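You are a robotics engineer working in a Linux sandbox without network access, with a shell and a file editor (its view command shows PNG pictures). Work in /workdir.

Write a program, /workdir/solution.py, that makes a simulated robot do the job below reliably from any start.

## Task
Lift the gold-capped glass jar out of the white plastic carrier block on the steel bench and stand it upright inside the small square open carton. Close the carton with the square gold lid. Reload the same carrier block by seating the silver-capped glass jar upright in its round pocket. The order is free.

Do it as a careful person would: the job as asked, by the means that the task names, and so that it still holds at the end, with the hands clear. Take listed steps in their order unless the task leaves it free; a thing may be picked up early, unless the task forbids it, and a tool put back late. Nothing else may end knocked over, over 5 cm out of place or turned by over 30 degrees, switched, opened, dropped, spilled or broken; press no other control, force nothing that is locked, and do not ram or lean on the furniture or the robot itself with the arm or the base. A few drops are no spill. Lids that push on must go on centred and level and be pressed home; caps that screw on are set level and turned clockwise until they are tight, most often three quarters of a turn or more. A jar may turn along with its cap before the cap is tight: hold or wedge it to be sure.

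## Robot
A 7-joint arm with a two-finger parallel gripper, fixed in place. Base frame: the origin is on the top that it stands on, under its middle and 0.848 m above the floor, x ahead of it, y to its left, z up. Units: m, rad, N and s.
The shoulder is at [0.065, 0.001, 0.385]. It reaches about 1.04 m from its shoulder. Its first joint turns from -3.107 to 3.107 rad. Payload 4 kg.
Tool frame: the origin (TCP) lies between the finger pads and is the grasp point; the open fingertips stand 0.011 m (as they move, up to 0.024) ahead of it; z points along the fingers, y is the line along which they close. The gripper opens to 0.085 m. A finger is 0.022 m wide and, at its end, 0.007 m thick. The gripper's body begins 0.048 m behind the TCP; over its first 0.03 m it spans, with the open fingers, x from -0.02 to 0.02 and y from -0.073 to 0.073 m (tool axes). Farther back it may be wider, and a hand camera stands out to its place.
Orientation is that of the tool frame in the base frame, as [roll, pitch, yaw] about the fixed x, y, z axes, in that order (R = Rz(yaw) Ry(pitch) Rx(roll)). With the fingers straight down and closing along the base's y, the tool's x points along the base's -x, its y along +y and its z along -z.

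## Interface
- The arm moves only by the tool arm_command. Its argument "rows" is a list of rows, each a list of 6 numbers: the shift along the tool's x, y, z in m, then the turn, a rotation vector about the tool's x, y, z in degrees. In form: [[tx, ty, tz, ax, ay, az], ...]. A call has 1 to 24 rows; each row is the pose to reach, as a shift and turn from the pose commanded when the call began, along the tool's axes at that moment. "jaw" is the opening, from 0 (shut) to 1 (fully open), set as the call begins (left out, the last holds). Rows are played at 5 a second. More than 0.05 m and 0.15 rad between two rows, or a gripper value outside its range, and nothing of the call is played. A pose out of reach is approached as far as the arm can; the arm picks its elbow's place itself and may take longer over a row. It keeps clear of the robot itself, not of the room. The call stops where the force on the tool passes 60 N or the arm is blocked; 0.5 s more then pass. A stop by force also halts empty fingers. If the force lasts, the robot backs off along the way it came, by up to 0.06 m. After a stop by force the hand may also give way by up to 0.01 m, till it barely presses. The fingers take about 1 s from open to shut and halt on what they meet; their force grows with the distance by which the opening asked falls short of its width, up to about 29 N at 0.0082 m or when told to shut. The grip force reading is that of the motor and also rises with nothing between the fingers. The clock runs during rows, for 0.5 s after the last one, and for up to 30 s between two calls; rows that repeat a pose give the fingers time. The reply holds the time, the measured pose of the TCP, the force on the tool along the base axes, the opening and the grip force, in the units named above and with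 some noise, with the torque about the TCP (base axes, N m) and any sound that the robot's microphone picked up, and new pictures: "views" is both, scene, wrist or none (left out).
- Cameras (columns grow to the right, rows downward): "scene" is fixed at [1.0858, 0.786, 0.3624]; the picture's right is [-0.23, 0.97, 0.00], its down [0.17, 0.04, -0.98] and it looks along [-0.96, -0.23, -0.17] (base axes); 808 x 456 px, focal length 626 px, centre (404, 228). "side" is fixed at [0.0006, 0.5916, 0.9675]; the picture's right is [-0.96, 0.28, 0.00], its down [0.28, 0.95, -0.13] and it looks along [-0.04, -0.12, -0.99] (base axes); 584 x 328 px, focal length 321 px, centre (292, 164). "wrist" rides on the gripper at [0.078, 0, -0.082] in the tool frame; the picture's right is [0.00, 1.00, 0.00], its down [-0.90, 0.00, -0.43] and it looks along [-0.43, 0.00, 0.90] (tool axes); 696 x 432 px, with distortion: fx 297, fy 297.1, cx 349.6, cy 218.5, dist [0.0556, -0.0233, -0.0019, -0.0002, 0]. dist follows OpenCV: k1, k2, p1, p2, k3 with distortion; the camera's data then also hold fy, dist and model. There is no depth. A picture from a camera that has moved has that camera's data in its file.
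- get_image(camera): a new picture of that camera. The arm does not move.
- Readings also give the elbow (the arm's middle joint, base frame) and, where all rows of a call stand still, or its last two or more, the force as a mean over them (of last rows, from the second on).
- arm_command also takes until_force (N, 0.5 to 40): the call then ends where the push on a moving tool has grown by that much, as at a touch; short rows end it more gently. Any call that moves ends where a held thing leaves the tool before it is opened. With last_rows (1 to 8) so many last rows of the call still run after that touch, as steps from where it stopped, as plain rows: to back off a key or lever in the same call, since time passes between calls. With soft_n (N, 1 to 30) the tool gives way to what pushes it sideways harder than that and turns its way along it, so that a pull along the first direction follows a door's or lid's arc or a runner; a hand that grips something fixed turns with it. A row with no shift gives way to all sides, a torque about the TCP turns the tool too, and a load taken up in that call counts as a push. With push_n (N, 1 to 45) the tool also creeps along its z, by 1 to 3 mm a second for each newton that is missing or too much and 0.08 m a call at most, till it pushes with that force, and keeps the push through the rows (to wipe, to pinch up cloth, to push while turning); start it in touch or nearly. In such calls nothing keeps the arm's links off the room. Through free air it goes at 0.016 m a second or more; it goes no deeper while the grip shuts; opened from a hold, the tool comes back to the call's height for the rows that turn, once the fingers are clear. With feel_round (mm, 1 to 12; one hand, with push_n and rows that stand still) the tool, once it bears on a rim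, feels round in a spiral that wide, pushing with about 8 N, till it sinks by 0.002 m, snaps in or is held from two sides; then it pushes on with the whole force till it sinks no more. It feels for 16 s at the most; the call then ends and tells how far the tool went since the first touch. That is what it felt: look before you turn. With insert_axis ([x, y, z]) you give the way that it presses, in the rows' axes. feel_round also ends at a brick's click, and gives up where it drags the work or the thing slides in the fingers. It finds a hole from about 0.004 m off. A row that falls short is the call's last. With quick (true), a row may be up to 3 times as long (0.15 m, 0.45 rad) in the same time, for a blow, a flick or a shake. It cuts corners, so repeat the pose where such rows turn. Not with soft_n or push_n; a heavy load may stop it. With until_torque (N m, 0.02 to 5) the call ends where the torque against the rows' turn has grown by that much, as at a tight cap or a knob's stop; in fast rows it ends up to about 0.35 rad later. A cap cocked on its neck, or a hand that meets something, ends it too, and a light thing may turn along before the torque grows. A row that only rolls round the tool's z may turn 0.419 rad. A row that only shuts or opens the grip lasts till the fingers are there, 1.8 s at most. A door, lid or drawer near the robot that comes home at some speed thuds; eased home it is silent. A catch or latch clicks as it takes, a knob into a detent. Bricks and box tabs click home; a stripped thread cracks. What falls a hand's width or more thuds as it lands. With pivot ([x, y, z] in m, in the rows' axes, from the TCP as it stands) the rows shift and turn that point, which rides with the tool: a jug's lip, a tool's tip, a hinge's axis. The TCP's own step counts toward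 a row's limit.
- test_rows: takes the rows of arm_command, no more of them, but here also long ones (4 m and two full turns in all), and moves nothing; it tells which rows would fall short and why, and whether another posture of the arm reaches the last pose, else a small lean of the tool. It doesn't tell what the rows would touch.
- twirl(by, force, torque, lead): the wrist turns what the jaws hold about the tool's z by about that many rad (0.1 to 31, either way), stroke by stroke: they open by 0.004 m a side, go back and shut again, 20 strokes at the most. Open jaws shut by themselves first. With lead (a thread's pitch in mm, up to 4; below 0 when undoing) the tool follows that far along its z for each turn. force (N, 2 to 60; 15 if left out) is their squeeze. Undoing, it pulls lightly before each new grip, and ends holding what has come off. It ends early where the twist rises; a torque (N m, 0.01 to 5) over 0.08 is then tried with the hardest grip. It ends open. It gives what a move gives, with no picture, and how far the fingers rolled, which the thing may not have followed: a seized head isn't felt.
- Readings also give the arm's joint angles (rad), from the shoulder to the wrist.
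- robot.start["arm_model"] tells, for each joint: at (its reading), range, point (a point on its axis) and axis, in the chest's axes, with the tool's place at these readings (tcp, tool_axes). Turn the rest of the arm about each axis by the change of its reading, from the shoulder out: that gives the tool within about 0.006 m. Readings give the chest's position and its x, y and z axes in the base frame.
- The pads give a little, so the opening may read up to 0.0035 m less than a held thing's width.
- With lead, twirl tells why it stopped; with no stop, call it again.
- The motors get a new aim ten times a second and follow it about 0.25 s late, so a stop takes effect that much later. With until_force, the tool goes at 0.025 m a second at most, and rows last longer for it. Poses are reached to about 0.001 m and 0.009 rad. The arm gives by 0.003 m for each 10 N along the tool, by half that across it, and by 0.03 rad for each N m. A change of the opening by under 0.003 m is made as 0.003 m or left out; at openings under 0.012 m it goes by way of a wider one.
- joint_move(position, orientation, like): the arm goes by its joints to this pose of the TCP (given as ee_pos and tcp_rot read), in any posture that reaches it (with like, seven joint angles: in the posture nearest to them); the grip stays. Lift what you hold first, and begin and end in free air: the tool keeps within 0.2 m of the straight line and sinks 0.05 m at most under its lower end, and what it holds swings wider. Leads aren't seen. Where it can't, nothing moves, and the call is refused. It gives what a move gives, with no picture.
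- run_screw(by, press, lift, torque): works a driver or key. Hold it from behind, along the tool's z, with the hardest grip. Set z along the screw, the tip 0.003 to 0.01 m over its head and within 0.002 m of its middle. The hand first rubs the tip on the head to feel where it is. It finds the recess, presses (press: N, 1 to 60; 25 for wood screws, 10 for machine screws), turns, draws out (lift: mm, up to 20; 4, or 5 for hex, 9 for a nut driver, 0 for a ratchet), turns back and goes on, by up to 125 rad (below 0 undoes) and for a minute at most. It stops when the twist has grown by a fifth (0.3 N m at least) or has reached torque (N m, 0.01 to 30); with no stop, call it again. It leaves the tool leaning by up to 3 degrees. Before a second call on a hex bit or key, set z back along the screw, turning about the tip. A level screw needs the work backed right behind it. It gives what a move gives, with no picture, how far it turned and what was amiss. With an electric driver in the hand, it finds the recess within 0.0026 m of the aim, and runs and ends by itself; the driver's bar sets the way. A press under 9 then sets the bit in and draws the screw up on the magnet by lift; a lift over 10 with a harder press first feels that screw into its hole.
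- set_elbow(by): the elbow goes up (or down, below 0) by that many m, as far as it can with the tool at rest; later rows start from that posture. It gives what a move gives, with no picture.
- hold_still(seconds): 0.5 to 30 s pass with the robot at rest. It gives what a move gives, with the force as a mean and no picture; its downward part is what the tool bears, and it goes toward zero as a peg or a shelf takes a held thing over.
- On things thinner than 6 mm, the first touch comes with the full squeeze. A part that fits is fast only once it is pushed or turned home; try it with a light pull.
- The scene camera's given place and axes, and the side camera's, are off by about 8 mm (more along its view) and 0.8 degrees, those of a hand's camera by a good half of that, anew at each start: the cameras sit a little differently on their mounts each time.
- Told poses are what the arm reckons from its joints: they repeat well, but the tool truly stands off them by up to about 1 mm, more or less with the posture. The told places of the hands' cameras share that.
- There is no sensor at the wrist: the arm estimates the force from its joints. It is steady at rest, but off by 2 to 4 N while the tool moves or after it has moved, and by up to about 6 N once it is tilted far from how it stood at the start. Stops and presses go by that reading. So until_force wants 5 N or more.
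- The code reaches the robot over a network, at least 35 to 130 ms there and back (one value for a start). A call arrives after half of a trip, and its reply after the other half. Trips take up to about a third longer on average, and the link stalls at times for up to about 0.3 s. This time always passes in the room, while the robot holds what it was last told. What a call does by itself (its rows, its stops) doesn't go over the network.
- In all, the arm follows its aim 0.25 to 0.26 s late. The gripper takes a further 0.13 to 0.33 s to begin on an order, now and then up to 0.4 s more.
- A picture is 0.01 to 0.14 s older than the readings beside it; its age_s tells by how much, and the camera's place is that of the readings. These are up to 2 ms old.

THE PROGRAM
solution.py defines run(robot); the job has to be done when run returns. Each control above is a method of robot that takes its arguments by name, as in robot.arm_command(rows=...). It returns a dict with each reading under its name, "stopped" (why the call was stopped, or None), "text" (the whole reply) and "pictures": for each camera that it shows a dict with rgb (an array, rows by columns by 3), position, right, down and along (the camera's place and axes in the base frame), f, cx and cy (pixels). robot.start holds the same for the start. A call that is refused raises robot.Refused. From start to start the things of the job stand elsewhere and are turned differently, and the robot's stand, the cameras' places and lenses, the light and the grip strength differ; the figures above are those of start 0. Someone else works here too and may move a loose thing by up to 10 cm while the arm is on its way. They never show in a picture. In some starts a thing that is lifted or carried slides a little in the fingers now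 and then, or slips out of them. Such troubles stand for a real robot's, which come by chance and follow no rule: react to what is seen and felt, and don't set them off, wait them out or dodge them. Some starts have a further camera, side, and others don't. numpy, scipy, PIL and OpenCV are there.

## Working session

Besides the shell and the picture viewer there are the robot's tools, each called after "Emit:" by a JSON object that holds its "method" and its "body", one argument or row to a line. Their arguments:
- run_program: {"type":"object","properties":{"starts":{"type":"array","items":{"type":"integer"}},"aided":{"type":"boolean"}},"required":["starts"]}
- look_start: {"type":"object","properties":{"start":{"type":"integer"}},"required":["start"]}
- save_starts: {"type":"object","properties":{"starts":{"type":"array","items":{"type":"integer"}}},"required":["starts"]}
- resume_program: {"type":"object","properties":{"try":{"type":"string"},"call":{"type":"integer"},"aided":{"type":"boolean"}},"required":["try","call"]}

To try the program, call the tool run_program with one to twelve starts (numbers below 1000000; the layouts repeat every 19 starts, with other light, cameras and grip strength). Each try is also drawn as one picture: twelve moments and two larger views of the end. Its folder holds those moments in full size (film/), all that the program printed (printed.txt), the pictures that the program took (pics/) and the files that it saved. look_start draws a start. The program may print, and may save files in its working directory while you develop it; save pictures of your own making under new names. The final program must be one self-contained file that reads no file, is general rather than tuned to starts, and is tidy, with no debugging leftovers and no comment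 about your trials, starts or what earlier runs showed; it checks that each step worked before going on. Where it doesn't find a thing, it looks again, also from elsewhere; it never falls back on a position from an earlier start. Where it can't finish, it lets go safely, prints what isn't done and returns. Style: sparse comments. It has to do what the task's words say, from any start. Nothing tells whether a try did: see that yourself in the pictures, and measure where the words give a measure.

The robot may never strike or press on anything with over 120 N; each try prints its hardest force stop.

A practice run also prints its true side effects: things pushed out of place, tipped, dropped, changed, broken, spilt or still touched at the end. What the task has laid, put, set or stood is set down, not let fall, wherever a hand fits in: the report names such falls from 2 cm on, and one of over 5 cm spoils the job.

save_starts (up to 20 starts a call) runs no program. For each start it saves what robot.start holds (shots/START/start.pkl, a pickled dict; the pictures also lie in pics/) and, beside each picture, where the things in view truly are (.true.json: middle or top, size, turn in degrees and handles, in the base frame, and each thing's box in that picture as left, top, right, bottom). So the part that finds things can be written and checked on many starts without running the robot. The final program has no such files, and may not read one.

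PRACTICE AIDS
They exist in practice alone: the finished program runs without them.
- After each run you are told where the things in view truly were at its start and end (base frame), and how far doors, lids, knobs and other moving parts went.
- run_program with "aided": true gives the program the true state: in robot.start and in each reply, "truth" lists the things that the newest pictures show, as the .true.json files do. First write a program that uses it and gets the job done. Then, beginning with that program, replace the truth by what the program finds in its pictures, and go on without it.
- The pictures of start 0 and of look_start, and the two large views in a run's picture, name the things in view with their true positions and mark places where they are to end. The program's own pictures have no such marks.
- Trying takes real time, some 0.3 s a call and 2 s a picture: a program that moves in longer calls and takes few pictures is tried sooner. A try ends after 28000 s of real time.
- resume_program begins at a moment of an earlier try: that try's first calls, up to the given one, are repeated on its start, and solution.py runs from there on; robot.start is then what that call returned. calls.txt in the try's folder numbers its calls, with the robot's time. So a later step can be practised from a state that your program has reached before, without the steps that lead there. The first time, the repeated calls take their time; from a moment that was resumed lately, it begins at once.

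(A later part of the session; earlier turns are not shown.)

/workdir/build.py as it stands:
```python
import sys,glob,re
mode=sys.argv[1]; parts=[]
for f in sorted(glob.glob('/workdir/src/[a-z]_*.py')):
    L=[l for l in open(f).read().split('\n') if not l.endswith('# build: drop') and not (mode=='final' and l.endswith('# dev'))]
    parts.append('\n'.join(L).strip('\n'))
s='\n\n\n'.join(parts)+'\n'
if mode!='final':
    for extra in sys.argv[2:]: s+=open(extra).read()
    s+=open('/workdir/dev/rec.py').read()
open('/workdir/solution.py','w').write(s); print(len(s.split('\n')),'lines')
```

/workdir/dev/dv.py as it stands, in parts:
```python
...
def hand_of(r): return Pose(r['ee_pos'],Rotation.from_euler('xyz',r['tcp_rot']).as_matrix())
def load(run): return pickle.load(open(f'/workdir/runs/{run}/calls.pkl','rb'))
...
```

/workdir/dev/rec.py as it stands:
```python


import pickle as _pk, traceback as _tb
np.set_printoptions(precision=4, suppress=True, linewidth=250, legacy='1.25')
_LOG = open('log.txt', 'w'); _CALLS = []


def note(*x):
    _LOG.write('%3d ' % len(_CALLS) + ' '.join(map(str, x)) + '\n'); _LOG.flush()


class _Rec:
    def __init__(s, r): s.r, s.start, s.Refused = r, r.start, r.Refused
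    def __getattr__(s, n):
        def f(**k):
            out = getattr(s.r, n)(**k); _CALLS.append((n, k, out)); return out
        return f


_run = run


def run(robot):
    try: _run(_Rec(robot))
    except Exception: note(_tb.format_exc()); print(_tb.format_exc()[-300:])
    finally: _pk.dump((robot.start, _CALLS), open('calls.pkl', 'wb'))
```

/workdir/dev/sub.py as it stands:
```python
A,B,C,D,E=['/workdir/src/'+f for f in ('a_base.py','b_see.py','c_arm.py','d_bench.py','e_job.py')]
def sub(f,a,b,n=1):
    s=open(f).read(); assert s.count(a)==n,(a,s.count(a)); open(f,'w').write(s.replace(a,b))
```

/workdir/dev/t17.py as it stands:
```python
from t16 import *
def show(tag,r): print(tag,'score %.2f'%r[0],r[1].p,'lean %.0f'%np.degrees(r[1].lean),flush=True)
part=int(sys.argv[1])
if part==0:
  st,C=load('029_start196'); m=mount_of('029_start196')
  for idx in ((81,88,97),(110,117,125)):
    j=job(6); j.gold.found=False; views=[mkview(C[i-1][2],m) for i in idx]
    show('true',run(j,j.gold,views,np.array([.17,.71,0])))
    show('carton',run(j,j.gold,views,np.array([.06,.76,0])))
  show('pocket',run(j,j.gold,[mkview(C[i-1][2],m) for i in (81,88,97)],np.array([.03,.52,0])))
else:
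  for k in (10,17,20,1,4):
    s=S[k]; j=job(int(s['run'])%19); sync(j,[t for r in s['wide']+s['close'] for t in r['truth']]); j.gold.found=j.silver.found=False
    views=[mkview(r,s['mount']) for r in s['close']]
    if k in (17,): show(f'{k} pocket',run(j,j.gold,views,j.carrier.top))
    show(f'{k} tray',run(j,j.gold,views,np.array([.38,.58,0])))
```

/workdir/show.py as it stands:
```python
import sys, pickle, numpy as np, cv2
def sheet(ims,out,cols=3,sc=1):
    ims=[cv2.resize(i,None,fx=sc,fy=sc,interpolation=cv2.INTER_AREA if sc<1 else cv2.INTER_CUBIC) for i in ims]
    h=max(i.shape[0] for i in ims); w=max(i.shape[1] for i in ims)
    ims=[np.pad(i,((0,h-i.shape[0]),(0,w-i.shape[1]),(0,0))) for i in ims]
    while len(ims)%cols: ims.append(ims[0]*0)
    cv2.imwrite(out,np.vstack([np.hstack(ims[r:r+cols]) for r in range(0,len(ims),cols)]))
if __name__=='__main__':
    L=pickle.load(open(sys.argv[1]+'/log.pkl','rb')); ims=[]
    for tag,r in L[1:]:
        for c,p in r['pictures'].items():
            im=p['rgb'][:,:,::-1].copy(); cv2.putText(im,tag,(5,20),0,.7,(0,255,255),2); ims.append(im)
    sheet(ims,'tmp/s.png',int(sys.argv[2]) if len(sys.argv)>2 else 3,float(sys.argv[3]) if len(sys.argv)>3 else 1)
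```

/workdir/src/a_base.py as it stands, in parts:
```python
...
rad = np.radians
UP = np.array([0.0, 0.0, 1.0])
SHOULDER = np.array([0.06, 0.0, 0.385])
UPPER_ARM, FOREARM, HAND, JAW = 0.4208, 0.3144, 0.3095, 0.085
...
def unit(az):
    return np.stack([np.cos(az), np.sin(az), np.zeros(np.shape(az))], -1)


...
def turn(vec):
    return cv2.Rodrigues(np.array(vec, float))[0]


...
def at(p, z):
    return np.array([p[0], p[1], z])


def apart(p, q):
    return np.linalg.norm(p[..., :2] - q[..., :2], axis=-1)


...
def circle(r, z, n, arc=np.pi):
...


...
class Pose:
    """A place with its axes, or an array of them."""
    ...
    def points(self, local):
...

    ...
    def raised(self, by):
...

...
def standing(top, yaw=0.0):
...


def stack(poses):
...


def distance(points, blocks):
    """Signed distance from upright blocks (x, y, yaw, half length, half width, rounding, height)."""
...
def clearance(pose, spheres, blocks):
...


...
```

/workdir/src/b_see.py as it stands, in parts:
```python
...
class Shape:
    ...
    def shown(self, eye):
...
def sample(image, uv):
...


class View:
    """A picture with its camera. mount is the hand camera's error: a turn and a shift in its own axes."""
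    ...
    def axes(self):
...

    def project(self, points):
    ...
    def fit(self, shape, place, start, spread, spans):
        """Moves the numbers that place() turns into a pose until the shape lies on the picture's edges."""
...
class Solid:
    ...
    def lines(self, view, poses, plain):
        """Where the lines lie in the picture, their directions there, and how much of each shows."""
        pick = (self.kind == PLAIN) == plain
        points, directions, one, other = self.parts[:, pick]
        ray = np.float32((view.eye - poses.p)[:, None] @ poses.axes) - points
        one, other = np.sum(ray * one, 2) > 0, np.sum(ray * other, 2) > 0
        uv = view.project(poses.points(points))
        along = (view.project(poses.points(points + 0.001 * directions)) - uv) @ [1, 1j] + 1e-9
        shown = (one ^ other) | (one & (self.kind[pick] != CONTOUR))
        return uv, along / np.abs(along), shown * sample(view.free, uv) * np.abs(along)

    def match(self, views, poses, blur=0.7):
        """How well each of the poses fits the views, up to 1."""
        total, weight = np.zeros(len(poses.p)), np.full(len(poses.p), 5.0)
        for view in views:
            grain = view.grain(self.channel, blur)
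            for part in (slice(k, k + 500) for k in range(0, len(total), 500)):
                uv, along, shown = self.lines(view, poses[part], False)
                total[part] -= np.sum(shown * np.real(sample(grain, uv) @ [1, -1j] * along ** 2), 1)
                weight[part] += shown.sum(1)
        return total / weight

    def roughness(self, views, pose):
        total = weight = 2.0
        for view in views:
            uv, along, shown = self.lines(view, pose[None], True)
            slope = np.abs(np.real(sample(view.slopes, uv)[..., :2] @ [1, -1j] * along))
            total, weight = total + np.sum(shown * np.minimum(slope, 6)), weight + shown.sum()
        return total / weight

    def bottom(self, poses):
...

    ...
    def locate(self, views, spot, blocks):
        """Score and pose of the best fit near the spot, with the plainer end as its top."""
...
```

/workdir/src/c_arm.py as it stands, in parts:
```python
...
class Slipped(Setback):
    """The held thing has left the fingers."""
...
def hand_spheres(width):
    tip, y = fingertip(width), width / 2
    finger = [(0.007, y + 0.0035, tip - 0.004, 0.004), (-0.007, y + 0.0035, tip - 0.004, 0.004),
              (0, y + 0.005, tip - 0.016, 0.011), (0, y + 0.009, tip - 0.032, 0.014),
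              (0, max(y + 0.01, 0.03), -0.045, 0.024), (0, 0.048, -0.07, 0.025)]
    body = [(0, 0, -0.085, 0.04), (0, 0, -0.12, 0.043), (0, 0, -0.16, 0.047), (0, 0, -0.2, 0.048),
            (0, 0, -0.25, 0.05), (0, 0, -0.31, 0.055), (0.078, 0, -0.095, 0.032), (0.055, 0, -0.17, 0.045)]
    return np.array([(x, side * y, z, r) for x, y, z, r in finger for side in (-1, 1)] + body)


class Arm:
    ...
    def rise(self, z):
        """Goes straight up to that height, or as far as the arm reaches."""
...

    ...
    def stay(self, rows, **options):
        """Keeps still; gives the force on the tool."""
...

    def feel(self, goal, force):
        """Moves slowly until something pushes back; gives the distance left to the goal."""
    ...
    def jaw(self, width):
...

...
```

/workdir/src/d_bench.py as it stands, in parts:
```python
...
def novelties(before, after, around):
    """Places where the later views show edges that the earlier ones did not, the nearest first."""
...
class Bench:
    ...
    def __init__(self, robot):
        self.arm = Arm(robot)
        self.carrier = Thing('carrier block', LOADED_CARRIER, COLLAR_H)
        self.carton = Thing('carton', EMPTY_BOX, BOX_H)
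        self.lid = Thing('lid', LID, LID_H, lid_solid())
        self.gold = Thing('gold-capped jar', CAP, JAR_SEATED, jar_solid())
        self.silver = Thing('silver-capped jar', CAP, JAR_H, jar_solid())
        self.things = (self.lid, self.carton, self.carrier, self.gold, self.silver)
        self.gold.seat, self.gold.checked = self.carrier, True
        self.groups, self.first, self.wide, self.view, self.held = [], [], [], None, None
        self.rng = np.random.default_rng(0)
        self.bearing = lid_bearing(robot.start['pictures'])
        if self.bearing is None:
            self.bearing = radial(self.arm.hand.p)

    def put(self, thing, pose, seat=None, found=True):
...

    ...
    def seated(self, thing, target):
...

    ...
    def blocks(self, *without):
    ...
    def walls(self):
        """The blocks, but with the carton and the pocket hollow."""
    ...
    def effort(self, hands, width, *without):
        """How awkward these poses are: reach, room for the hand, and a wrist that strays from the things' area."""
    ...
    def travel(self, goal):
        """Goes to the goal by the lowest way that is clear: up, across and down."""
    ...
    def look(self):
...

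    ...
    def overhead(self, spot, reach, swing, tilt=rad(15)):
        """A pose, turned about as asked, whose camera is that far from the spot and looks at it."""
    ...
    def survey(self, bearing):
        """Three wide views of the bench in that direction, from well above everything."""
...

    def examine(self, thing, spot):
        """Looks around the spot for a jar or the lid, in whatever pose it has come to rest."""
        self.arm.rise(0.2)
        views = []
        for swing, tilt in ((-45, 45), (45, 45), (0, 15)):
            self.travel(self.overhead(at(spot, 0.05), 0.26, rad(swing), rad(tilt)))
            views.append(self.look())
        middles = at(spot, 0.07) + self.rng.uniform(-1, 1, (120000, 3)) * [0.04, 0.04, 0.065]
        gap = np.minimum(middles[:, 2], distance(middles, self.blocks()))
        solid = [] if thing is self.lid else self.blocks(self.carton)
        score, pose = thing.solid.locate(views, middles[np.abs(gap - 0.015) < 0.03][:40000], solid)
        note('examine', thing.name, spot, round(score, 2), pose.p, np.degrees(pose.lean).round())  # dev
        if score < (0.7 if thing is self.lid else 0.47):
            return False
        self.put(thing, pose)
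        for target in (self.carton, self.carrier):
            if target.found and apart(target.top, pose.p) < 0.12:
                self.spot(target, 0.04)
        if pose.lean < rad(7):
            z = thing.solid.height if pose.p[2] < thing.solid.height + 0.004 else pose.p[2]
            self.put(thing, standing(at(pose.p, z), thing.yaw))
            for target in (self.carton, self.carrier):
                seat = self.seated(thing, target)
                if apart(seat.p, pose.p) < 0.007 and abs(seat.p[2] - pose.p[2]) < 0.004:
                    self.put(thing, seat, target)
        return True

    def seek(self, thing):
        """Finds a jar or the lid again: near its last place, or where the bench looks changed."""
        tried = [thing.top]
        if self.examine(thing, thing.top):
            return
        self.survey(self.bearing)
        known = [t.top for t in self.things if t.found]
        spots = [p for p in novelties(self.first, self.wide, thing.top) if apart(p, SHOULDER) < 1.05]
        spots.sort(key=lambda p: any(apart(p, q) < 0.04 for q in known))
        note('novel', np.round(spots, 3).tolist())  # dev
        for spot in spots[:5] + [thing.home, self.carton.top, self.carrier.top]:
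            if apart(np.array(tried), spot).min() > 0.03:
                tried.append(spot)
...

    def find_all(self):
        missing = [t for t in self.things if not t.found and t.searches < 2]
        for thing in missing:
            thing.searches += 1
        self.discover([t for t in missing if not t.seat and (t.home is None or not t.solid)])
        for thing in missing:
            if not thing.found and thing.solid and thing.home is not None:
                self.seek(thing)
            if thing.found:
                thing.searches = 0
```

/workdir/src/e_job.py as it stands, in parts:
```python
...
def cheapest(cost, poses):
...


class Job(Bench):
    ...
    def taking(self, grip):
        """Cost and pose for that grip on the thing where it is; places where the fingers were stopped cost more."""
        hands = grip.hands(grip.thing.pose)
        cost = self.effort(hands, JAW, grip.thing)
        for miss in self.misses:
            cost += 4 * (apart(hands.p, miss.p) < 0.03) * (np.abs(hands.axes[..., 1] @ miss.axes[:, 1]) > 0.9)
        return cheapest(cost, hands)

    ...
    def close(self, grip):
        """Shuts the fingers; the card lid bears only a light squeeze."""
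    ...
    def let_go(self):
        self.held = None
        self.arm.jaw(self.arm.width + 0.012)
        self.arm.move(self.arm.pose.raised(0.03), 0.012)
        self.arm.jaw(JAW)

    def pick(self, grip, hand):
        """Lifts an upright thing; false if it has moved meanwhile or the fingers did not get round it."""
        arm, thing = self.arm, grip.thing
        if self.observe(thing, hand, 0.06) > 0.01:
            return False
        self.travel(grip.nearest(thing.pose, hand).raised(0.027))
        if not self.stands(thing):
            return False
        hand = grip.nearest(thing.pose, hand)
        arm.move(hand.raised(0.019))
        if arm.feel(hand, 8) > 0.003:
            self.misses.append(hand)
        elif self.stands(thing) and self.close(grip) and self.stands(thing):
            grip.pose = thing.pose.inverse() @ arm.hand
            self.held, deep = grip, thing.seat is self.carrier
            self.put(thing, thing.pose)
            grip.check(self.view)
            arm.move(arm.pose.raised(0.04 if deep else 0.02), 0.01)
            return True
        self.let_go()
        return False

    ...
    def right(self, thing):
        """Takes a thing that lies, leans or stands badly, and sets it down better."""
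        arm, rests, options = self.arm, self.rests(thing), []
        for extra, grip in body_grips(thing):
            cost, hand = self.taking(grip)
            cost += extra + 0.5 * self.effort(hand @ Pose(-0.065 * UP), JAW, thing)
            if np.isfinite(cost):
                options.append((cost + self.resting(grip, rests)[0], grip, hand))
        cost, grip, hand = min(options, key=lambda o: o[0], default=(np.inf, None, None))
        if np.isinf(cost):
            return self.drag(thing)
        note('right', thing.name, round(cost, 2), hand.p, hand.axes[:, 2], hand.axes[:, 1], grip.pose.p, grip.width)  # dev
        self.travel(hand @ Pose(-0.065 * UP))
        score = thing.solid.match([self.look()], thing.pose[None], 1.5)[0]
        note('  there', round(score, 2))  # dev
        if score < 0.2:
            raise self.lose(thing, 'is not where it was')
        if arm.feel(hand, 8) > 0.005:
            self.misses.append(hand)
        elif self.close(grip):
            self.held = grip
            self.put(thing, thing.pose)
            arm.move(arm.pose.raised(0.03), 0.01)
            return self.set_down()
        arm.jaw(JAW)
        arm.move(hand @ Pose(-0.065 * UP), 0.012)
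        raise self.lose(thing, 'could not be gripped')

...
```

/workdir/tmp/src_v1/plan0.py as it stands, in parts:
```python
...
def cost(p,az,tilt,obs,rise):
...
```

```bash
cd /workdir/dev && ls ../runs/029_start196/film | tail -4; python3 - <<'E'
from dv import *
import glob
st,C=load('029_start196'); r=C[-1][2]; h=hand_of(r); v=View(st['pictures']['scene'])
f=sorted(glob.glob('/workdir/runs/029_start196/film/*scene*')) or sorted(glob.glob('/workdir/runs/029_start196/film/*'))
print(f[-2:]); im=cv2.imread(f[-1]); print(im.shape); k=3
im=cv2.resize(im,None,fx=k*808/im.shape[1],fy=k*808/im.shape[1],interpolation=cv2.INTER_CUBIC); im=cv2.convertScaleAbs(im,alpha=1.8)
for x,y,z,rr in np.vstack([hand_spheres(r['width']),[(-.062,0,-.145,.03)]]):
    p=h.points(np.array([[x,y,z]]))[0]; cv2.circle(im,tuple((v.project(p)*k).astype(int)),int(k*rr*v.picture['f']/((p-v.eye)@v.axes[:,2])),(0,255,0),1)
u=(v.project(h.p)*k).astype(int); cv2.imwrite('/workdir/tmp/s.png',im[max(0,u[1]-420):u[1]+150,u[0]-750:u[0]+120]); print(h.axes)
E
```

```text
08_348s.png
09_487s.png
10_603s.png
11_728s.png
['/workdir/runs/029_start196/film/10_603s.png', '/workdir/runs/029_start196/film/11_728s.png']
(400, 640, 3)
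[[-0.0316  0.9944 -0.1004]
 [ 0.4309  0.1042  0.8964]
 [ 0.9018 -0.0149 -0.4318]]
```

View /workdir/tmp/s.png

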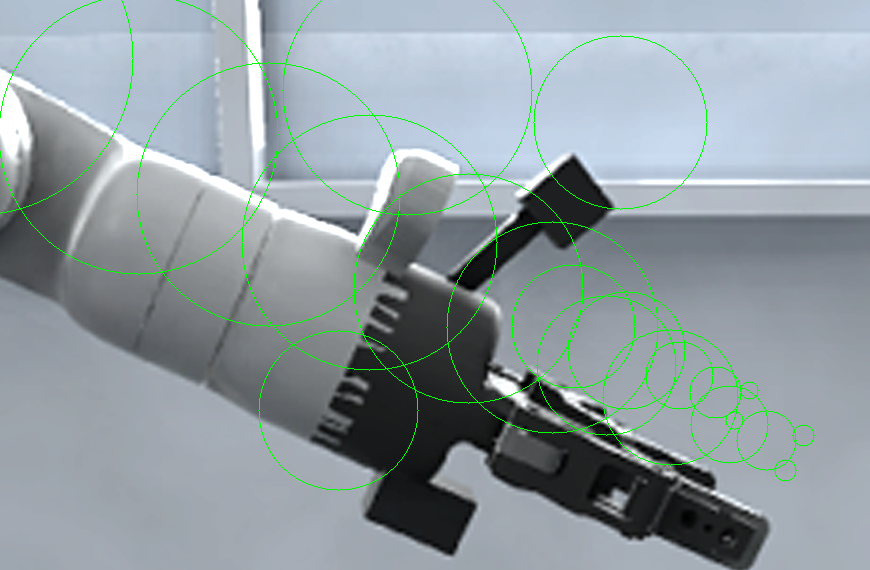

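```bash
cd /workdir/dev && python3 - <<'X'
from sub import *
sub(C,'''(0, 0, -0.25, 0.05), (0, 0, -0.31, 0.055), (0.078, 0, -0.095, 0.032), (0.055, 0, -0.17, 0.045)]''',
'''(0, 0, -0.25, 0.05), (0, 0, -0.31, 0.055), (0.078, 0, -0.095, 0.032), (0.055, 0, -0.17, 0.045),
            (-0.038, 0, -0.1, 0.021)]''')
sub(B,'''        """Where the lines lie in the picture, their directions there, and how much of each shows."""''',
'''        """Where the lines lie in the picture, their directions there, and their lengths if they face the camera."""''')
sub(B,"shown * sample(view.free, uv) * np.abs(along)","shown * np.abs(along)")
sub(B,'''                total[part] -= np.sum(shown * np.real(sample(grain, uv) @ [1, -1j] * along ** 2), 1)
                weight[part] += shown.sum(1)
''','''                free = sample(view.free, uv)
                total[part] -= np.sum(shown * free * np.real(sample(grain, uv) @ [1, -1j] * along ** 2), 1)
                weight[part] += np.sum(shown * (0.5 + 0.5 * free), 1)
''')
sub(B,'''            uv, along, shown = self.lines(view, pose[None], True)
''','''            uv, along, shown = self.lines(view, pose[None], True)
            shown *= sample(view.free, uv)
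''')
s=open(D).read()
a=s.index('    def examine(self'); b=s.index('    def find_all')
s=s[:a]+'''    def examine(self, thing, spot):
        """Looks from three sides for a jar or the lid at rest near the spot; gives a score and a pose."""
        views = []
        for swing, tilt in ((-45, 45), (45, 45), (0, 15)):
            self.travel(self.overhead(at(spot, 0.05), 0.26, rad(swing), rad(tilt)))
            views.append(self.look())
        for target in (self.carton, self.carrier):
            if target.found and apart(target.top, spot) < 0.12:
                self.spot(target, 0.04)
        score, pose = thing.solid.locate(views, spot, self.walls())
        # Other things' edges can pass for part of a jar.
        crowded = distance(pose.points(thing.solid.hull), self.blocks()).min() < 0.01
        note('examine', thing.name, spot, round(score, 2), crowded, pose.p, np.degrees(pose.lean).round())  # dev
        return score - (0.2 if thing is self.lid else 0.12 * crowded), pose

    def seek(self, thing):
        """Finds a jar or the lid again, where the bench looks changed or where it was last."""
        self.survey(self.bearing)
        spots = [p for p in novelties(self.first, self.wide, thing.top) if apart(p, SHOULDER) < 1.05][:5]
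        if apart(thing.top, thing.home) < 0.06:
            spots.insert(0, thing.top)
        note('novel', np.round(spots, 3).tolist())  # dev
        tried, best, pose = [], 0.45, None
        for spot in spots + [thing.top]:
            if best < 0.58 and all(apart(spot, p) > 0.04 for p in tried):
                tried.append(spot)
                best, pose = max((best, pose), self.examine(thing, spot), key=lambda fit: fit[0])
        if pose is None:
            return
        self.put(thing, pose)
        if pose.lean < rad(7):
            z = thing.solid.height if pose.p[2] < thing.solid.height + 0.004 else pose.p[2]
            self.put(thing, standing(at(pose.p, z), thing.yaw))
            for target in (self.carton, self.carrier):
                seat = self.seated(thing, target)
                if apart(seat.p, pose.p) < 0.007 and abs(seat.p[2] - pose.p[2]) < 0.004:
                    self.put(thing, seat, target)

'''+s[b:]
s=s.replace("        self.rng = np.random.default_rng(0)\n","")
open(D,'w').write(s)
sub(E,'''        cost = self.effort(hands, JAW, grip.thing)
''','''        cost = self.effort(hands, JAW, grip.thing)
        cost[clearance(hands, hand_spheres(grip.width), self.blocks(grip.thing)) < 0] = np.inf
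''')
sub(E,'''        self.travel(hand @ Pose(-0.065 * UP))
        score =''','''        self.misses.append(hand)
        self.travel(hand @ Pose(-0.065 * UP))
        score =''')
sub(E,'''        if arm.feel(hand, 8) > 0.005:
            self.misses.append(hand)
        elif self.close(grip):
            self.held = grip
''','''        if arm.feel(hand, 8) < 0.005 and self.close(grip):
            self.held = grip
            self.misses.pop()
''')
sub(E,'''            self.arm.jaw(JAW)
        self.arm.rise(self.arm.pose.p[2] + 0.03)
''','''            self.arm.jaw(JAW)
        for thing in self.things:
            thing.found = thing.found and thing.upright
        self.arm.rise(self.arm.pose.p[2] + 0.03)
''')
X
python3 t17.py 0 > ../tmp/o0 & python3 t16.py > ../tmp/o1; wait; cat ../tmp/o0; cut -c1-70 ../tmp/o1 | paste - - ; python3 t7.py | cut -c1-170 | grep -E "NONE|^ ?(6|8|4|17) "
```

```text
true score 0.67 [0.171  0.6736 0.0033] lean 171
carton score 0.52 [0.078  0.7579 0.0415] lean 70
true score 0.70 [ 0.1737  0.6765 -0.0002] lean 177
carton score 0.48 [0.0739 0.7799 0.0094] lean 163
pocket score 0.52 [0.0223 0.5556 0.0479] lean 79
0 114 gold-c n 16957 score 0.75 err 1.3 lean 17/13 z 0.104 19s	1 114 silver n 20000 score 0.79 err 1.0 lean 2/0 z 0.038 24s
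2 114 carton n 20383 score 0.89 err 1.0 lean 1/0 z 0.008 18s	3 116 gold-c n 18752 score 0.74 err 1.3 lean 35/35 z 0.108 20s
4 116 silver n 21547 score 0.83 err 1.3 lean 2/0 z 0.038 25s	6 117 gold-c n 15998 score 0.68 err 2.0 lean 19/23 z 0.108 22s
7 117 silver n 20000 score 0.82 err 0.6 lean 3/0 z 0.038 23s	8 118 gold-c n 19264 score 0.74 err 2.5 lean 36/34 z 0.108 20s
9 118 carton n 37286 score 0.87 err 1.4 lean 1/0 z 0.062 19s	10 119 silver n 17713 score 0.60 err 2.0 lean 87/88 z 0.028 21s
11 119 carton n 30442 score 0.87 err 0.8 lean 39/38 z 0.040 21s	12 121 gold-c n 19948 score 0.81 err 1.2 lean 0/0 z 0.042 28s
14 121 carton n 36224 score 0.85 err 5.0 lean 5/0 z 0.062 21s	15 123 gold-c n 17887 score 0.73 err 4.3 lean 8/0 z 0.100 18s
16 124 gold-c n 22188 score 0.73 err 1.3 lean 43/42 z 0.070 23s	17 124 silver n 21820 score 0.79 err 0.7 lean 2/0 z 0.038 21s
18 124 carton n 20000 score 0.89 err 1.0 lean 1/0 z 0.008 23s	19 125 gold-c n 18490 score 0.68 err 2.7 lean 35/35 z 0.109 21s
20 125 silver n 20119 score 0.66 err 1.4 lean 88/88 z 0.028 22s	21 125 carton n 27162 score 0.90 err 1.3 lean 38/38 z 0.040 22s
22 129 gold-c n 22728 score 0.78 err 1.7 lean 41/40 z 0.070 19s	
 4 0.1+0.1(0.1) t14 sw   2 d0.410 g20 > sw   4 d0.692 g99 | 0.0+0.0(0.0) t 0 sw   1 d0.571 g57 > sw   2 d0.492 g99 | 0.3+0.6(0.4) t50 sw  -1 d0.700 g73 > sw  44 d0.636 g9
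 6 0.1+0.1(0.1) t19 sw  -4 d0.394 g20 > sw   4 d0.683 g99 | 0.0+0.0(0.0) t 0 sw  -4 d0.561 g57 > sw  -4 d0.503 g99 | 1.2+0.3(0.1) t54 sw -32 d0.718 g19 > sw   4 d0.554 g6
 8 0.2+0.2(0.2) t35 sw  -3 d0.370 g19 > sw   1 d0.694 g69 | 0.0+0.0(0.0) t 0 sw   4 d0.609 g55 > sw  -3 d0.553 g99 | 0.6+0.4(0.4) t59 sw  30 d0.705 g57 > sw -28 d0.668 g9
17 0.1+0.1(0.1) t10 sw  -4 d0.448 g20 > sw   3 d0.695 g94 | 0.0+0.0(0.0) t 0 sw  -4 d0.561 g57 > sw  -4 d0.503 g99 | 0.3+0.2(0.1) t45 sw  18 d0.693 g45 > sw  -6 d0.541 g7
18 0.6+0.2(0.2) t45 sw -37 d0.342 g18 > sw  -4 d0.696 g99 | 0.0+0.0(0.0) t 0 sw   1 d0.571 g57 > sw   2 d0.492 g99 | NONE inf 0.8
```

```bash
cd /workdir && python3 build.py dev
```

```text
1571 lines
```

Emit:
{"method": "run_program", "body": {
  "starts": [196,102,105]
}}

```text
start 196: the program ran to its end; ended at 283 s after 177 calls; force stops 0; side effects: none; picture: runs/031_start196/film.png
truly, at the start (base frame, m): gold-capped cream jar middle [0.025, 0.5, 0.083], turned -90.0 degrees; gift box top [0.07, 0.79, 0.003], turned -176.0 degrees; carton lid middle [0.23, 0.881, 0.008], turned -133.0 degrees; jar carton middle [0.07, 0.79, 0.027], turned -176.0 degrees; silver-capped cream jar middle [0.21, 0.54, 0.021], turned -90.0 degrees; puck top [0.025, 0.5, 0.062], turned -90.0 degrees; jar cap middle [0.025, 0.5, 0.1], turned -90.0 degrees; jar puck middle [0.025, 0.5, 0.044], turned -90.0 degrees
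truly, at the end (base frame, m): gift box top [0.073, 0.79, 0.003], turned -176.0 degrees; carton lid middle [0.072, 0.79, 0.05], turned -86.0 degrees; jar carton middle [0.073, 0.79, 0.027], turned -176.0 degrees; puck top [0.025, 0.5, 0.062], turned -90.0 degrees; jar cap middle [0.072, 0.79, 0.042], turned -96.0 degrees; jar cap middle [0.024, 0.5, 0.1], turned -70.0 degrees; jar puck middle [0.025, 0.5, 0.044], turned -90.0 degrees; inner plug middle [0.364, 0.736, 0.007], turned -90.0 degrees; inner plug middle [0.364, 0.672, 0.007], turned -90.0 degrees; inner plug middle [0.364, 0.607, 0.007], turned -90.0 degrees; packing tray middle [0.4, 0.885, 0.015], turned 0.0 degrees; jar cap middle [0.435, 0.736, 0.015], turned -90.0 degrees; closure tray middle [0.4, 0.64, 0.006], turned -90.0 degrees; jar cap middle [0.435, 0.672, 0.015], turned -90.0 degrees
truly, parts that move: press lever turns from 0 (shut) to 90 (open) degrees: -0 at the start, -0 to -0 on the way, -0 at the end; press ram slides from 0 (shut) to 56 (open) mm: -0 at the start, -0 to -0 on the way, -0 at the end; check scale tare button slides from 0 (shut) to 2 (open) mm: -0 at the start, -0 to -0 on the way, -0 at the end; outfeed start button slides from 0 (shut) to 3 (open) mm: -0 at the start, -0 to -0 on the way, -0 at the end; capper button slides from 0 (shut) to 3 (open) mm: -0 at the start, -0 to -0 on the way, -0 at the end; outfeed stop button slides from 0 (shut) to 3 (open) mm: -0 at the start, -0 to -0 on the way, -0 at the end; counter reset button slides from 0 (shut) to 3 (open) mm: -0 at the start, -0 to -0 on the way, -0 at the end

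start 102: the program ran to its end; ended at 282 s after 172 calls; force stops 0; side effects: none; picture: runs/031_start102/film.png
truly, at the start (base frame, m): gold-capped cream jar middle [0.025, 0.45, 0.083], turned -90.0 degrees; gift box top [0.041, 0.582, 0.003], turned -74.0 degrees; carton lid middle [0.147, 0.715, 0.008], turned 57.0 degrees; jar carton middle [0.041, 0.582, 0.027], turned -74.0 degrees; silver-capped cream jar middle [0.21, 0.49, 0.021], turned -90.0 degrees; puck top [0.025, 0.45, 0.062], turned -90.0 degrees; jar cap middle [0.025, 0.45, 0.1], turned -90.0 degrees; jar puck middle [0.025, 0.45, 0.044], turned -90.0 degrees
truly, at the end (base frame, m): gift box top [0.041, 0.582, 0.003], turned -74.0 degrees; carton lid middle [0.04, 0.583, 0.05], turned 106.0 degrees; jar carton middle [0.041, 0.582, 0.027], turned -74.0 degrees; silver-capped cream jar middle [0.023, 0.45, 0.083], turned -69.0 degrees; puck top [0.023, 0.45, 0.062], turned -90.0 degrees; jar cap middle [0.023, 0.45, 0.1], turned -69.0 degrees; jar cap middle [0.041, 0.583, 0.042], turned -84.0 degrees; jar puck middle [0.023, 0.45, 0.044], turned -90.0 degrees; inner plug middle [0.364, 0.557, 0.007], turned -90.0 degrees; inner plug middle [0.364, 0.622, 0.007], turned -90.0 degrees; inner plug middle [0.364, 0.493, 0.007], turned -90.0 degrees; inner plug middle [0.364, 0.686, 0.007], turned -90.0 degrees; check scale tare button middle [0.179, 0.24, 0.019], slid to -0.0 (shut 0.0, open 0.002); check scale middle [0.265, 0.295, 0.009], turned -90.0 degrees; closure tray middle [0.4, 0.59, 0.006], turned -90.0 degrees
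truly, parts that move: press lever turns from 0 (shut) to 90 (open) degrees: -0 at the start, -0 to -0 on the way, -0 at the end; press ram slides from 0 (shut) to 56 (open) mm: -0 at the start, -0 to -0 on the way, -0 at the end; check scale tare button slides from 0 (shut) to 2 (open) mm: -0 at the start, -0 to -0 on the way, -0 at the end; outfeed start button slides from 0 (shut) to 3 (open) mm: -0 at the start, -0 to -0 on the way, -0 at the end; capper button slides from 0 (shut) to 3 (open) mm: -0 at the start, -0 to -0 on the way, -0 at the end; outfeed stop button slides from 0 (shut) to 3 (open) mm: -0 at the start, -0 to -0 on the way, -0 at the end; counter reset button slides from 0 (shut) to 3 (open) mm: -0 at the start, -0 to -0 on the way, -0 at the end

start 105: the program ran to its end; ended at 279 s after 174 calls; force stops 0; side effects: none; picture: runs/031_start105/film.png
truly, at the start (base frame, m): gift box top [-0.008, 0.623, 0.003], turned -79.0 degrees; carton lid middle [0.21, 0.643, 0.008], turned -173.0 degrees; jar carton middle [-0.008, 0.623, 0.027], turned -79.0 degrees; silver-capped cream jar middle [0.21, 0.54, 0.021], turned -90.0 degrees; puck top [0.025, 0.5, 0.062], turned -90.0 degrees; press lever middle [0.455, 0.322, 0.302], turned to -0.0 degrees (shut 0.0, open 90.0); press ram middle [0.46, 0.36, 0.185], slid to -0.0 (shut 0.0, open 0.056); jar cap middle [0.21, 0.54, 0.038], turned -90.0 degrees; jar cap middle [0.025, 0.5, 0.1], turned -90.0 degrees; check scale middle [0.265, 0.345, 0.009], turned -90.0 degrees; inner plug middle [0.364, 0.543, 0.007], turned -90.0 degrees; check scale tare button middle [0.179, 0.29, 0.019], slid to -0.0 (shut 0.0, open 0.002); jar cap middle [0.435, 0.543, 0.015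], turned -90.0 degrees; inner plug middle [0.364, 0.607, 0.007], turned -90.0 degrees; capper button middle [0.29, 0.185, 0.068], slid to -0.0 (shut 0.0, open 0.003); outfeed start button middle [0.205, 0.18, 0.068], slid to -0.0 (shut 0.0, open 0.003)
truly, at the end (base frame, m): gift box top [-0.008, 0.624, 0.003], turned -79.0 degrees; carton lid middle [-0.009, 0.625, 0.05], turned -169.0 degrees; jar carton middle [-0.008, 0.624, 0.027], turned -79.0 degrees; silver-capped cream jar middle [0.025, 0.5, 0.083], turned -69.0 degrees; puck top [0.025, 0.5, 0.062], turned -90.0 degrees; jar cap middle [0.025, 0.5, 0.1], turned -69.0 degrees; jar cap middle [-0.009, 0.624, 0.042], turned -79.0 degrees; jar puck middle [0.025, 0.5, 0.044], turned -90.0 degrees; inner plug middle [0.364, 0.607, 0.007], turned -90.0 degrees; check scale tare button middle [0.179, 0.29, 0.019], slid to -0.0 (shut 0.0, open 0.002); inner plug middle [0.364, 0.672, 0.007], turned -90.0 degrees
truly, parts that move: press lever turns from 0 (shut) to 90 (open) degrees: -0 at the start, -0 to -0 on the way, -0 at the end; press ram slides from 0 (shut) to 56 (open) mm: -0 at the start, -0 to -0 on the way, -0 at the end; check scale tare button slides from 0 (shut) to 2 (open) mm: -0 at the start, -0 to -0 on the way, -0 at the end; capper button slides from 0 (shut) to 3 (open) mm: -0 at the start, -0 to -0 on the way, -0 at the end; outfeed start button slides from 0 (shut) to 3 (open) mm: -0 at the start, -0 to -0 on the way, -0 at the end; outfeed stop button slides from 0 (shut) to 3 (open) mm: -0 at the start, -0 to -0 on the way, -0 at the end; counter reset button slides from 0 (shut) to 3 (open) mm: -0 at the start, -0 to -0 on the way, -0 at the end
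```

```bash
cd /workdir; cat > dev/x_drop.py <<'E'


_place, _dropped = Job.place, set()


def _drop(self, target):
    grip, arm = self.held, self.arm
    thing = grip.thing
    if thing.name in _dropped:
        return _place(self, target)
    _dropped.add(thing.name)
    rng = np.random.default_rng(int(np.abs(arm.hand.p).sum() * 1e5) + len(_dropped)); U = rng.uniform
    kind = rng.choice(3, p=[.15, .6, .25]) if thing is self.gold else rng.choice(3, p=[0, .6, .4])
    if kind == 0: over, z, lean = thing.home + U(.003, .02) * unit(U(0, 7)), U(.095, .11), U(0, 20)
    elif kind == 1:
        f = U(.35, .65); over, z, lean = f * thing.home + (1 - f) * target.top + [.03, 0, 0], U(.06, .1), U(40, 95)
    else: over, z, lean = target.top + U(.005, .03) * unit(U(0, 7)), target.z + U(.008, .025), U(0, 20)
    for lean in np.arange(lean, -5, -5):
        loads = stack([standing(at(over, 0), a) @ Pose(0 * UP, turn([0, s * rad(lean), 0])) @ Pose(-thing.solid.middle)
                       for a in rad(np.arange(0, 360, 10)) for s in (-1, 1)])
        if thing is self.lid or True:
            own = Pose(0 * UP, turn(-np.arctan2(-grip.pose.axes[0, 1], grip.pose.axes[1, 1]) * UP))
            loads = loads @ own
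        loads = loads.raised(z - thing.solid.bottom(loads))
        cost, hand = cheapest(self.effort(loads @ grip.pose, JAW, thing), loads @ grip.pose)
        if cost < 3: break
    note('DROP', thing.name, kind, over, round(z, 3), round(lean))
    self.travel(hand)
    arm.jaw(JAW); arm.stay(6)
    raise Slipped('own drop')


Job.place = _drop
E
python3 build.py dev dev/x_drop.py
```

```text
1604 lines
```

Emit:
{"method": "run_program", "body": {
  "starts": [209,211,215,220],
  "aided": true
}}

```text
start 209: the program ran to its end; ended at 4381 s after 2322 calls; force stops 0; side effects: none; picture: runs/032_start209/film.png
truly, at the start (base frame, m): gold-capped cream jar middle [0.025, 0.5, 0.083], turned -90.0 degrees; gift box top [0.016, 0.744, 0.003], turned -5.0 degrees; carton lid middle [0.164, 0.729, 0.008], turned -97.0 degrees; jar carton middle [0.016, 0.744, 0.027], turned -5.0 degrees; silver-capped cream jar middle [0.21, 0.54, 0.021], turned -90.0 degrees; puck top [0.025, 0.5, 0.062], turned -90.0 degrees; jar cap middle [0.025, 0.5, 0.1], turned -90.0 degrees; jar puck middle [0.025, 0.5, 0.044], turned -90.0 degrees
truly, at the end (base frame, m): gold-capped cream jar middle [0.016, 0.745, 0.024], turned -77.0 degrees; gift box top [0.016, 0.744, 0.003], turned -5.0 degrees; carton lid middle [0.177, 0.688, 0.039], turned -106.0 degrees; jar carton middle [0.016, 0.744, 0.027], turned -5.0 degrees; silver-capped cream jar middle [0.175, 0.578, 0.027], turned 15.0 degrees; puck top [0.025, 0.5, 0.062], turned -90.0 degrees; jar cap middle [0.17, 0.594, 0.028], turned 15.0 degrees; jar cap middle [0.016, 0.745, 0.042], turned -77.0 degrees; inner plug middle [0.364, 0.672, 0.007], turned -90.0 degrees; inner plug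 middle [0.364, 0.736, 0.007], turned -90.0 degrees; inner plug middle [0.364, 0.607, 0.007], turned -90.0 degrees; jar puck middle [0.025, 0.5, 0.044], turned -90.0 degrees; closure tray middle [0.4, 0.64, 0.006], turned -90.0 degrees; inner plug middle [0.364, 0.543, 0.007], turned -90.0 degrees; jar cap middle [0.435, 0.672, 0.015], turned -90.0 degrees; jar cap middle [0.435, 0.736, 0.015], turned -90.0 degrees
truly, parts that move: press lever turns from 0 (shut) to 90 (open) degrees: -0 at the start, -0 to -0 on the way, -0 at the end; press ram slides from 0 (shut) to 56 (open) mm: -0 at the start, -0 to -0 on the way, -0 at the end; packing drawer slides from 0 (shut) to 340 (open) mm: 0 at the start, 0 to 0 on the way, 0 at the end; check scale tare button slides from 0 (shut) to 2 (open) mm: -0 at the start, -0 to -0 on the way, -0 at the end; outfeed start button slides from 0 (shut) to 3 (open) mm: -0 at the start, -0 to -0 on the way, -0 at the end; capper button slides from 0 (shut) to 3 (open) mm: -0 at the start, -0 to -0 on the way, -0 at the end; outfeed stop button slides from 0 (shut) to 3 (open) mm: -0 at the start, -0 to -0 on the way, -0 at the end; counter reset button slides from 0 (shut) to 3 (open) mm: -0 at the start, -0 to -0 on the way, -0 at the end
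Not done: the silver-capped jar is not confirmed in its place at the carrier block.
Not done: the lid is not confirmed in its place at the carton.

start 211: the program ran to its end; ended at 4635 s after 2560 calls; force stops 0; side effects: lane jar a1 was dropped, not set down; picture: runs/032_start211/film.png
truly, at the start (base frame, m): gold-capped cream jar middle [0.025, 0.5, 0.083], turned -90.0 degrees; gift box top [0.044, 0.722, 0.003], turned -170.0 degrees; carton lid middle [0.185, 0.755, 0.008], turned 39.0 degrees; jar carton middle [0.044, 0.722, 0.027], turned -170.0 degrees; silver-capped cream jar middle [0.21, 0.54, 0.021], turned -90.0 degrees; puck top [0.025, 0.5, 0.062], turned -90.0 degrees; press lever middle [0.455, 0.322, 0.302], turned to -0.0 degrees (shut 0.0, open 90.0); press ram middle [0.46, 0.36, 0.185], slid to -0.0 (shut 0.0, open 0.056); jar cap middle [0.025, 0.5, 0.1], turned -90.0 degrees; outfeed start button middle [0.205, 0.18, 0.068], slid to -0.0 (shut 0.0, open 0.003); check scale tare button middle [0.179, 0.29, 0.019], slid to -0.0 (shut 0.0, open 0.002); check scale middle [0.265, 0.345, 0.009], turned -90.0 degrees; capper button middle [0.29, 0.185, 0.068], slid to -0.0 (shut 0.0, open 0.003); jar cap middle [0.21, 0.54, 0.038], turned -90.0 degrees; outfeed stop button middle [0.205, 0.12, 0.068], slid to -0.0 (shut 0.0, open 0.003); counter reset button middle [0.29, 0.125, 0.068], slid to -0.0 (shut 0.0, open 0.003)
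truly, at the end (base frame, m): gift box top [0.08, 0.784, 0.003], turned -171.0 degrees; carton lid middle [0.219, 0.548, 0.039], turned 74.0 degrees; jar carton middle [0.08, 0.784, 0.027], turned -171.0 degrees; silver-capped cream jar middle [0.012, 0.617, 0.027], turned -175.0 degrees; puck top [0.025, 0.5, 0.062], turned -90.0 degrees; inner plug middle [0.364, 0.543, 0.007], turned -90.0 degrees; inner plug middle [0.364, 0.607, 0.007], turned -90.0 degrees; jar puck middle [0.025, 0.5, 0.044], turned -90.0 degrees; inner plug middle [0.364, 0.672, 0.007], turned -90.0 degrees; press ram middle [0.46, 0.36, 0.185], slid to -0.0 (shut 0.0, open 0.056); check scale middle [0.265, 0.345, 0.009], turned -90.0 degrees; jar cap middle [0.013, 0.634, 0.028], turned -175.0 degrees; jar cap middle [0.435, 0.543, 0.015], turned -90.0 degrees; closure tray middle [0.4, 0.64, 0.006], turned -90.0 degrees; jar cap middle [0.435, 0.607, 0.015], turned -90.0 degrees; press lever middle [0.455, 0.322, 0.302], turned to -0.0 degrees (shut 0.0, open 90.0)
truly, parts that move: press lever turns from 0 (shut) to 90 (open) degrees: -0 at the start, -0 to -0 on the way, -0 at the end; press ram slides from 0 (shut) to 56 (open) mm: -0 at the start, -0 to -0 on the way, -0 at the end; outfeed start button slides from 0 (shut) to 3 (open) mm: -0 at the start, -0 to -0 on the way, -0 at the end; check scale tare button slides from 0 (shut) to 2 (open) mm: -0 at the start, -0 to -0 on the way, -0 at the end; capper button slides from 0 (shut) to 3 (open) mm: -0 at the start, -0 to -0 on the way, -0 at the end; outfeed stop button slides from 0 (shut) to 3 (open) mm: -0 at the start, -0 to -0 on the way, -0 at the end; counter reset button slides from 0 (shut) to 3 (open) mm: -0 at the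 start, -0 to -0 on the way, -0 at the end; packing drawer slides from 0 (shut) to 340 (open) mm: 0 at the start, 0 to 0 on the way, 0 at the end
Not done: the silver-capped jar is not confirmed in its place at the carrier block.
Not done: the lid is not confirmed in its place at the carton.

start 215: the program ran to its end; ended at 11 s after 11 calls; force stops 0; side effects: none; picture: runs/032_start215/film.png
truly, at the start (base frame, m): gold-capped cream jar middle [0.025, 0.5, 0.083], turned -90.0 degrees; gift box top [0.07, 0.79, 0.003], turned -176.0 degrees; carton lid middle [0.23, 0.881, 0.008], turned -133.0 degrees; jar carton middle [0.07, 0.79, 0.027], turned -176.0 degrees; silver-capped cream jar middle [0.21, 0.54, 0.021], turned -90.0 degrees; puck top [0.025, 0.5, 0.062], turned -90.0 degrees; jar cap middle [0.025, 0.5, 0.1], turned -90.0 degrees; jar puck middle [0.025, 0.5, 0.044], turned -90.0 degrees; jar cap middle [0.21, 0.54, 0.038], turned -90.0 degrees; check scale tare button middle [0.179, 0.29, 0.019], slid to -0.0 (shut 0.0, open 0.002); packing drawer middle [0.052, 0.52, -0.11], slid to 0.0 (shut 0.0, open 0.34); outfeed start button middle [0.205, 0.18, 0.068], slid to -0.0 (shut 0.0, open 0.003); check scale middle [0.265, 0.345, 0.009], turned -90.0 degrees
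truly, at the end (base frame, m): gold-capped cream jar middle [0.025, 0.5, 0.083], turned -90.0 degrees; gift box top [0.07, 0.79, 0.003], turned -176.0 degrees; carton lid middle [0.23, 0.881, 0.008], turned -133.0 degrees; jar carton middle [0.07, 0.79, 0.027], turned -176.0 degrees; silver-capped cream jar middle [0.21, 0.54, 0.021], turned -90.0 degrees; puck top [0.025, 0.5, 0.062], turned -90.0 degrees; jar cap middle [0.025, 0.5, 0.1], turned -90.0 degrees; jar puck middle [0.025, 0.5, 0.044], turned -90.0 degrees; jar cap middle [0.21, 0.54, 0.038], turned -90.0 degrees
truly, parts that move: check scale tare button slides from 0 (shut) to 2 (open) mm: -0 at the start, -0 to -0 on the way, -0 at the end; packing drawer slides from 0 (shut) to 340 (open) mm: 0 at the start, 0 to 0 on the way, 0 at the end; outfeed start button slides from 0 (shut) to 3 (open) mm: -0 at the start, -0 to -0 on the way, -0 at the end
Not done: the gold-capped jar is not confirmed in its place at the carton.
Not done: the silver-capped jar is not confirmed in its place at the carrier block.
Not done: the lid is not confirmed in its place at the carton.

start 220: the program ran to its end; ended at 2191 s after 1173 calls; force stops 0; side effects: gift lid is still touched; picture: runs/032_start220/film.png
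truly, at the start (base frame, m): gold-capped cream jar middle [0.025, 0.5, 0.083], turned -90.0 degrees; gift box top [0.09, 0.765, 0.003], turned 16.0 degrees; carton lid middle [0.249, 0.698, 0.008], turned 18.0 degrees; jar carton middle [0.09, 0.765, 0.027], turned 16.0 degrees; silver-capped cream jar middle [0.21, 0.54, 0.021], turned -90.0 degrees; puck top [0.025, 0.5, 0.062], turned -90.0 degrees; jar cap middle [0.025, 0.5, 0.1], turned -90.0 degrees; jar puck middle [0.025, 0.5, 0.044], turned -90.0 degrees; jar cap middle [0.21, 0.54, 0.038], turned -90.0 degrees; check scale tare button middle [0.179, 0.29, 0.019], slid to -0.0 (shut 0.0, open 0.002); check scale middle [0.265, 0.345, 0.009], turned -90.0 degrees; outfeed start button middle [0.205, 0.18, 0.068], slid to -0.0 (shut 0.0, open 0.003); press lever middle [0.455, 0.322, 0.302], turned to -0.0 degrees (shut 0.0, open 90.0); packing drawer middle [0.052, 0.52, -0.11], slid to 0.0 (shut 0.0, open 0.34); press ram middle [0.46, 0.36, 0.185], slid to -0.0 (shut 0.0, open 0.056); capper button middle [0.29, 0.185, 0.068], slid to -0.0 (shut 0.0, open 0.003)
truly, at the end (base frame, m): gold-capped cream jar middle [0.092, 0.766, 0.024], turned -177.0 degrees; gift box top [0.092, 0.765, 0.003], turned 17.0 degrees; carton lid middle [0.197, 0.557, 0.217], turned -14.0 degrees; jar carton middle [0.092, 0.765, 0.027], turned 17.0 degrees; silver-capped cream jar middle [0.025, 0.5, 0.083], turned -87.0 degrees; puck top [0.025, 0.5, 0.062], turned -90.0 degrees; jar cap middle [0.025, 0.5, 0.1], turned -87.0 degrees; jar puck middle [0.025, 0.5, 0.044], turned -90.0 degrees; inner plug middle [0.364, 0.543, 0.007], turned -90.0 degrees; inner plug middle [0.364, 0.607, 0.007], turned -90.0 degrees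; jar cap middle [0.092, 0.766, 0.042], turned -177.0 degrees; check scale middle [0.265, 0.345, 0.009], turned -90.0 degrees; inner plug middle [0.364, 0.672, 0.007], turned -90.0 degrees; press ram middle [0.46, 0.36, 0.185], slid to -0.0 (shut 0.0, open 0.056); jar cap middle [0.435, 0.543, 0.015], turned -90.0 degrees; closure tray middle [0.4, 0.64, 0.006], turned -90.0 degrees
truly, parts that move: check scale tare button slides from 0 (shut) to 2 (open) mm: -0 at the start, -0 to -0 on the way, -0 at the end; outfeed start button slides from 0 (shut) to 3 (open) mm: -0 at the start, -0 to -0 on the way, -0 at the end; press lever turns from 0 (shut) to 90 (open) degrees: -0 at the start, -0 to -0 on the way, -0 at the end; packing drawer slides from 0 (shut) to 340 (open) mm: 0 at the start, 0 to 0 on the way, 0 at the end; press ram slides from 0 (shut) to 56 (open) mm: -0 at the start, -0 to -0 on the way, -0 at the end; capper button slides from 0 (shut) to 3 (open) mm: -0 at the start, -0 to -0 on the way, -0 at the end; outfeed stop button slides from 0 (shut) to 3 (open) mm: -0 at the start, -0 to -0 on the way, -0 at the end; counter reset button slides from 0 (shut) to 3 (open) mm: -0 at the start, -0 to -0 on the way, -0 at the end
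Not done: the lid is not confirmed in its place at the carton.
```

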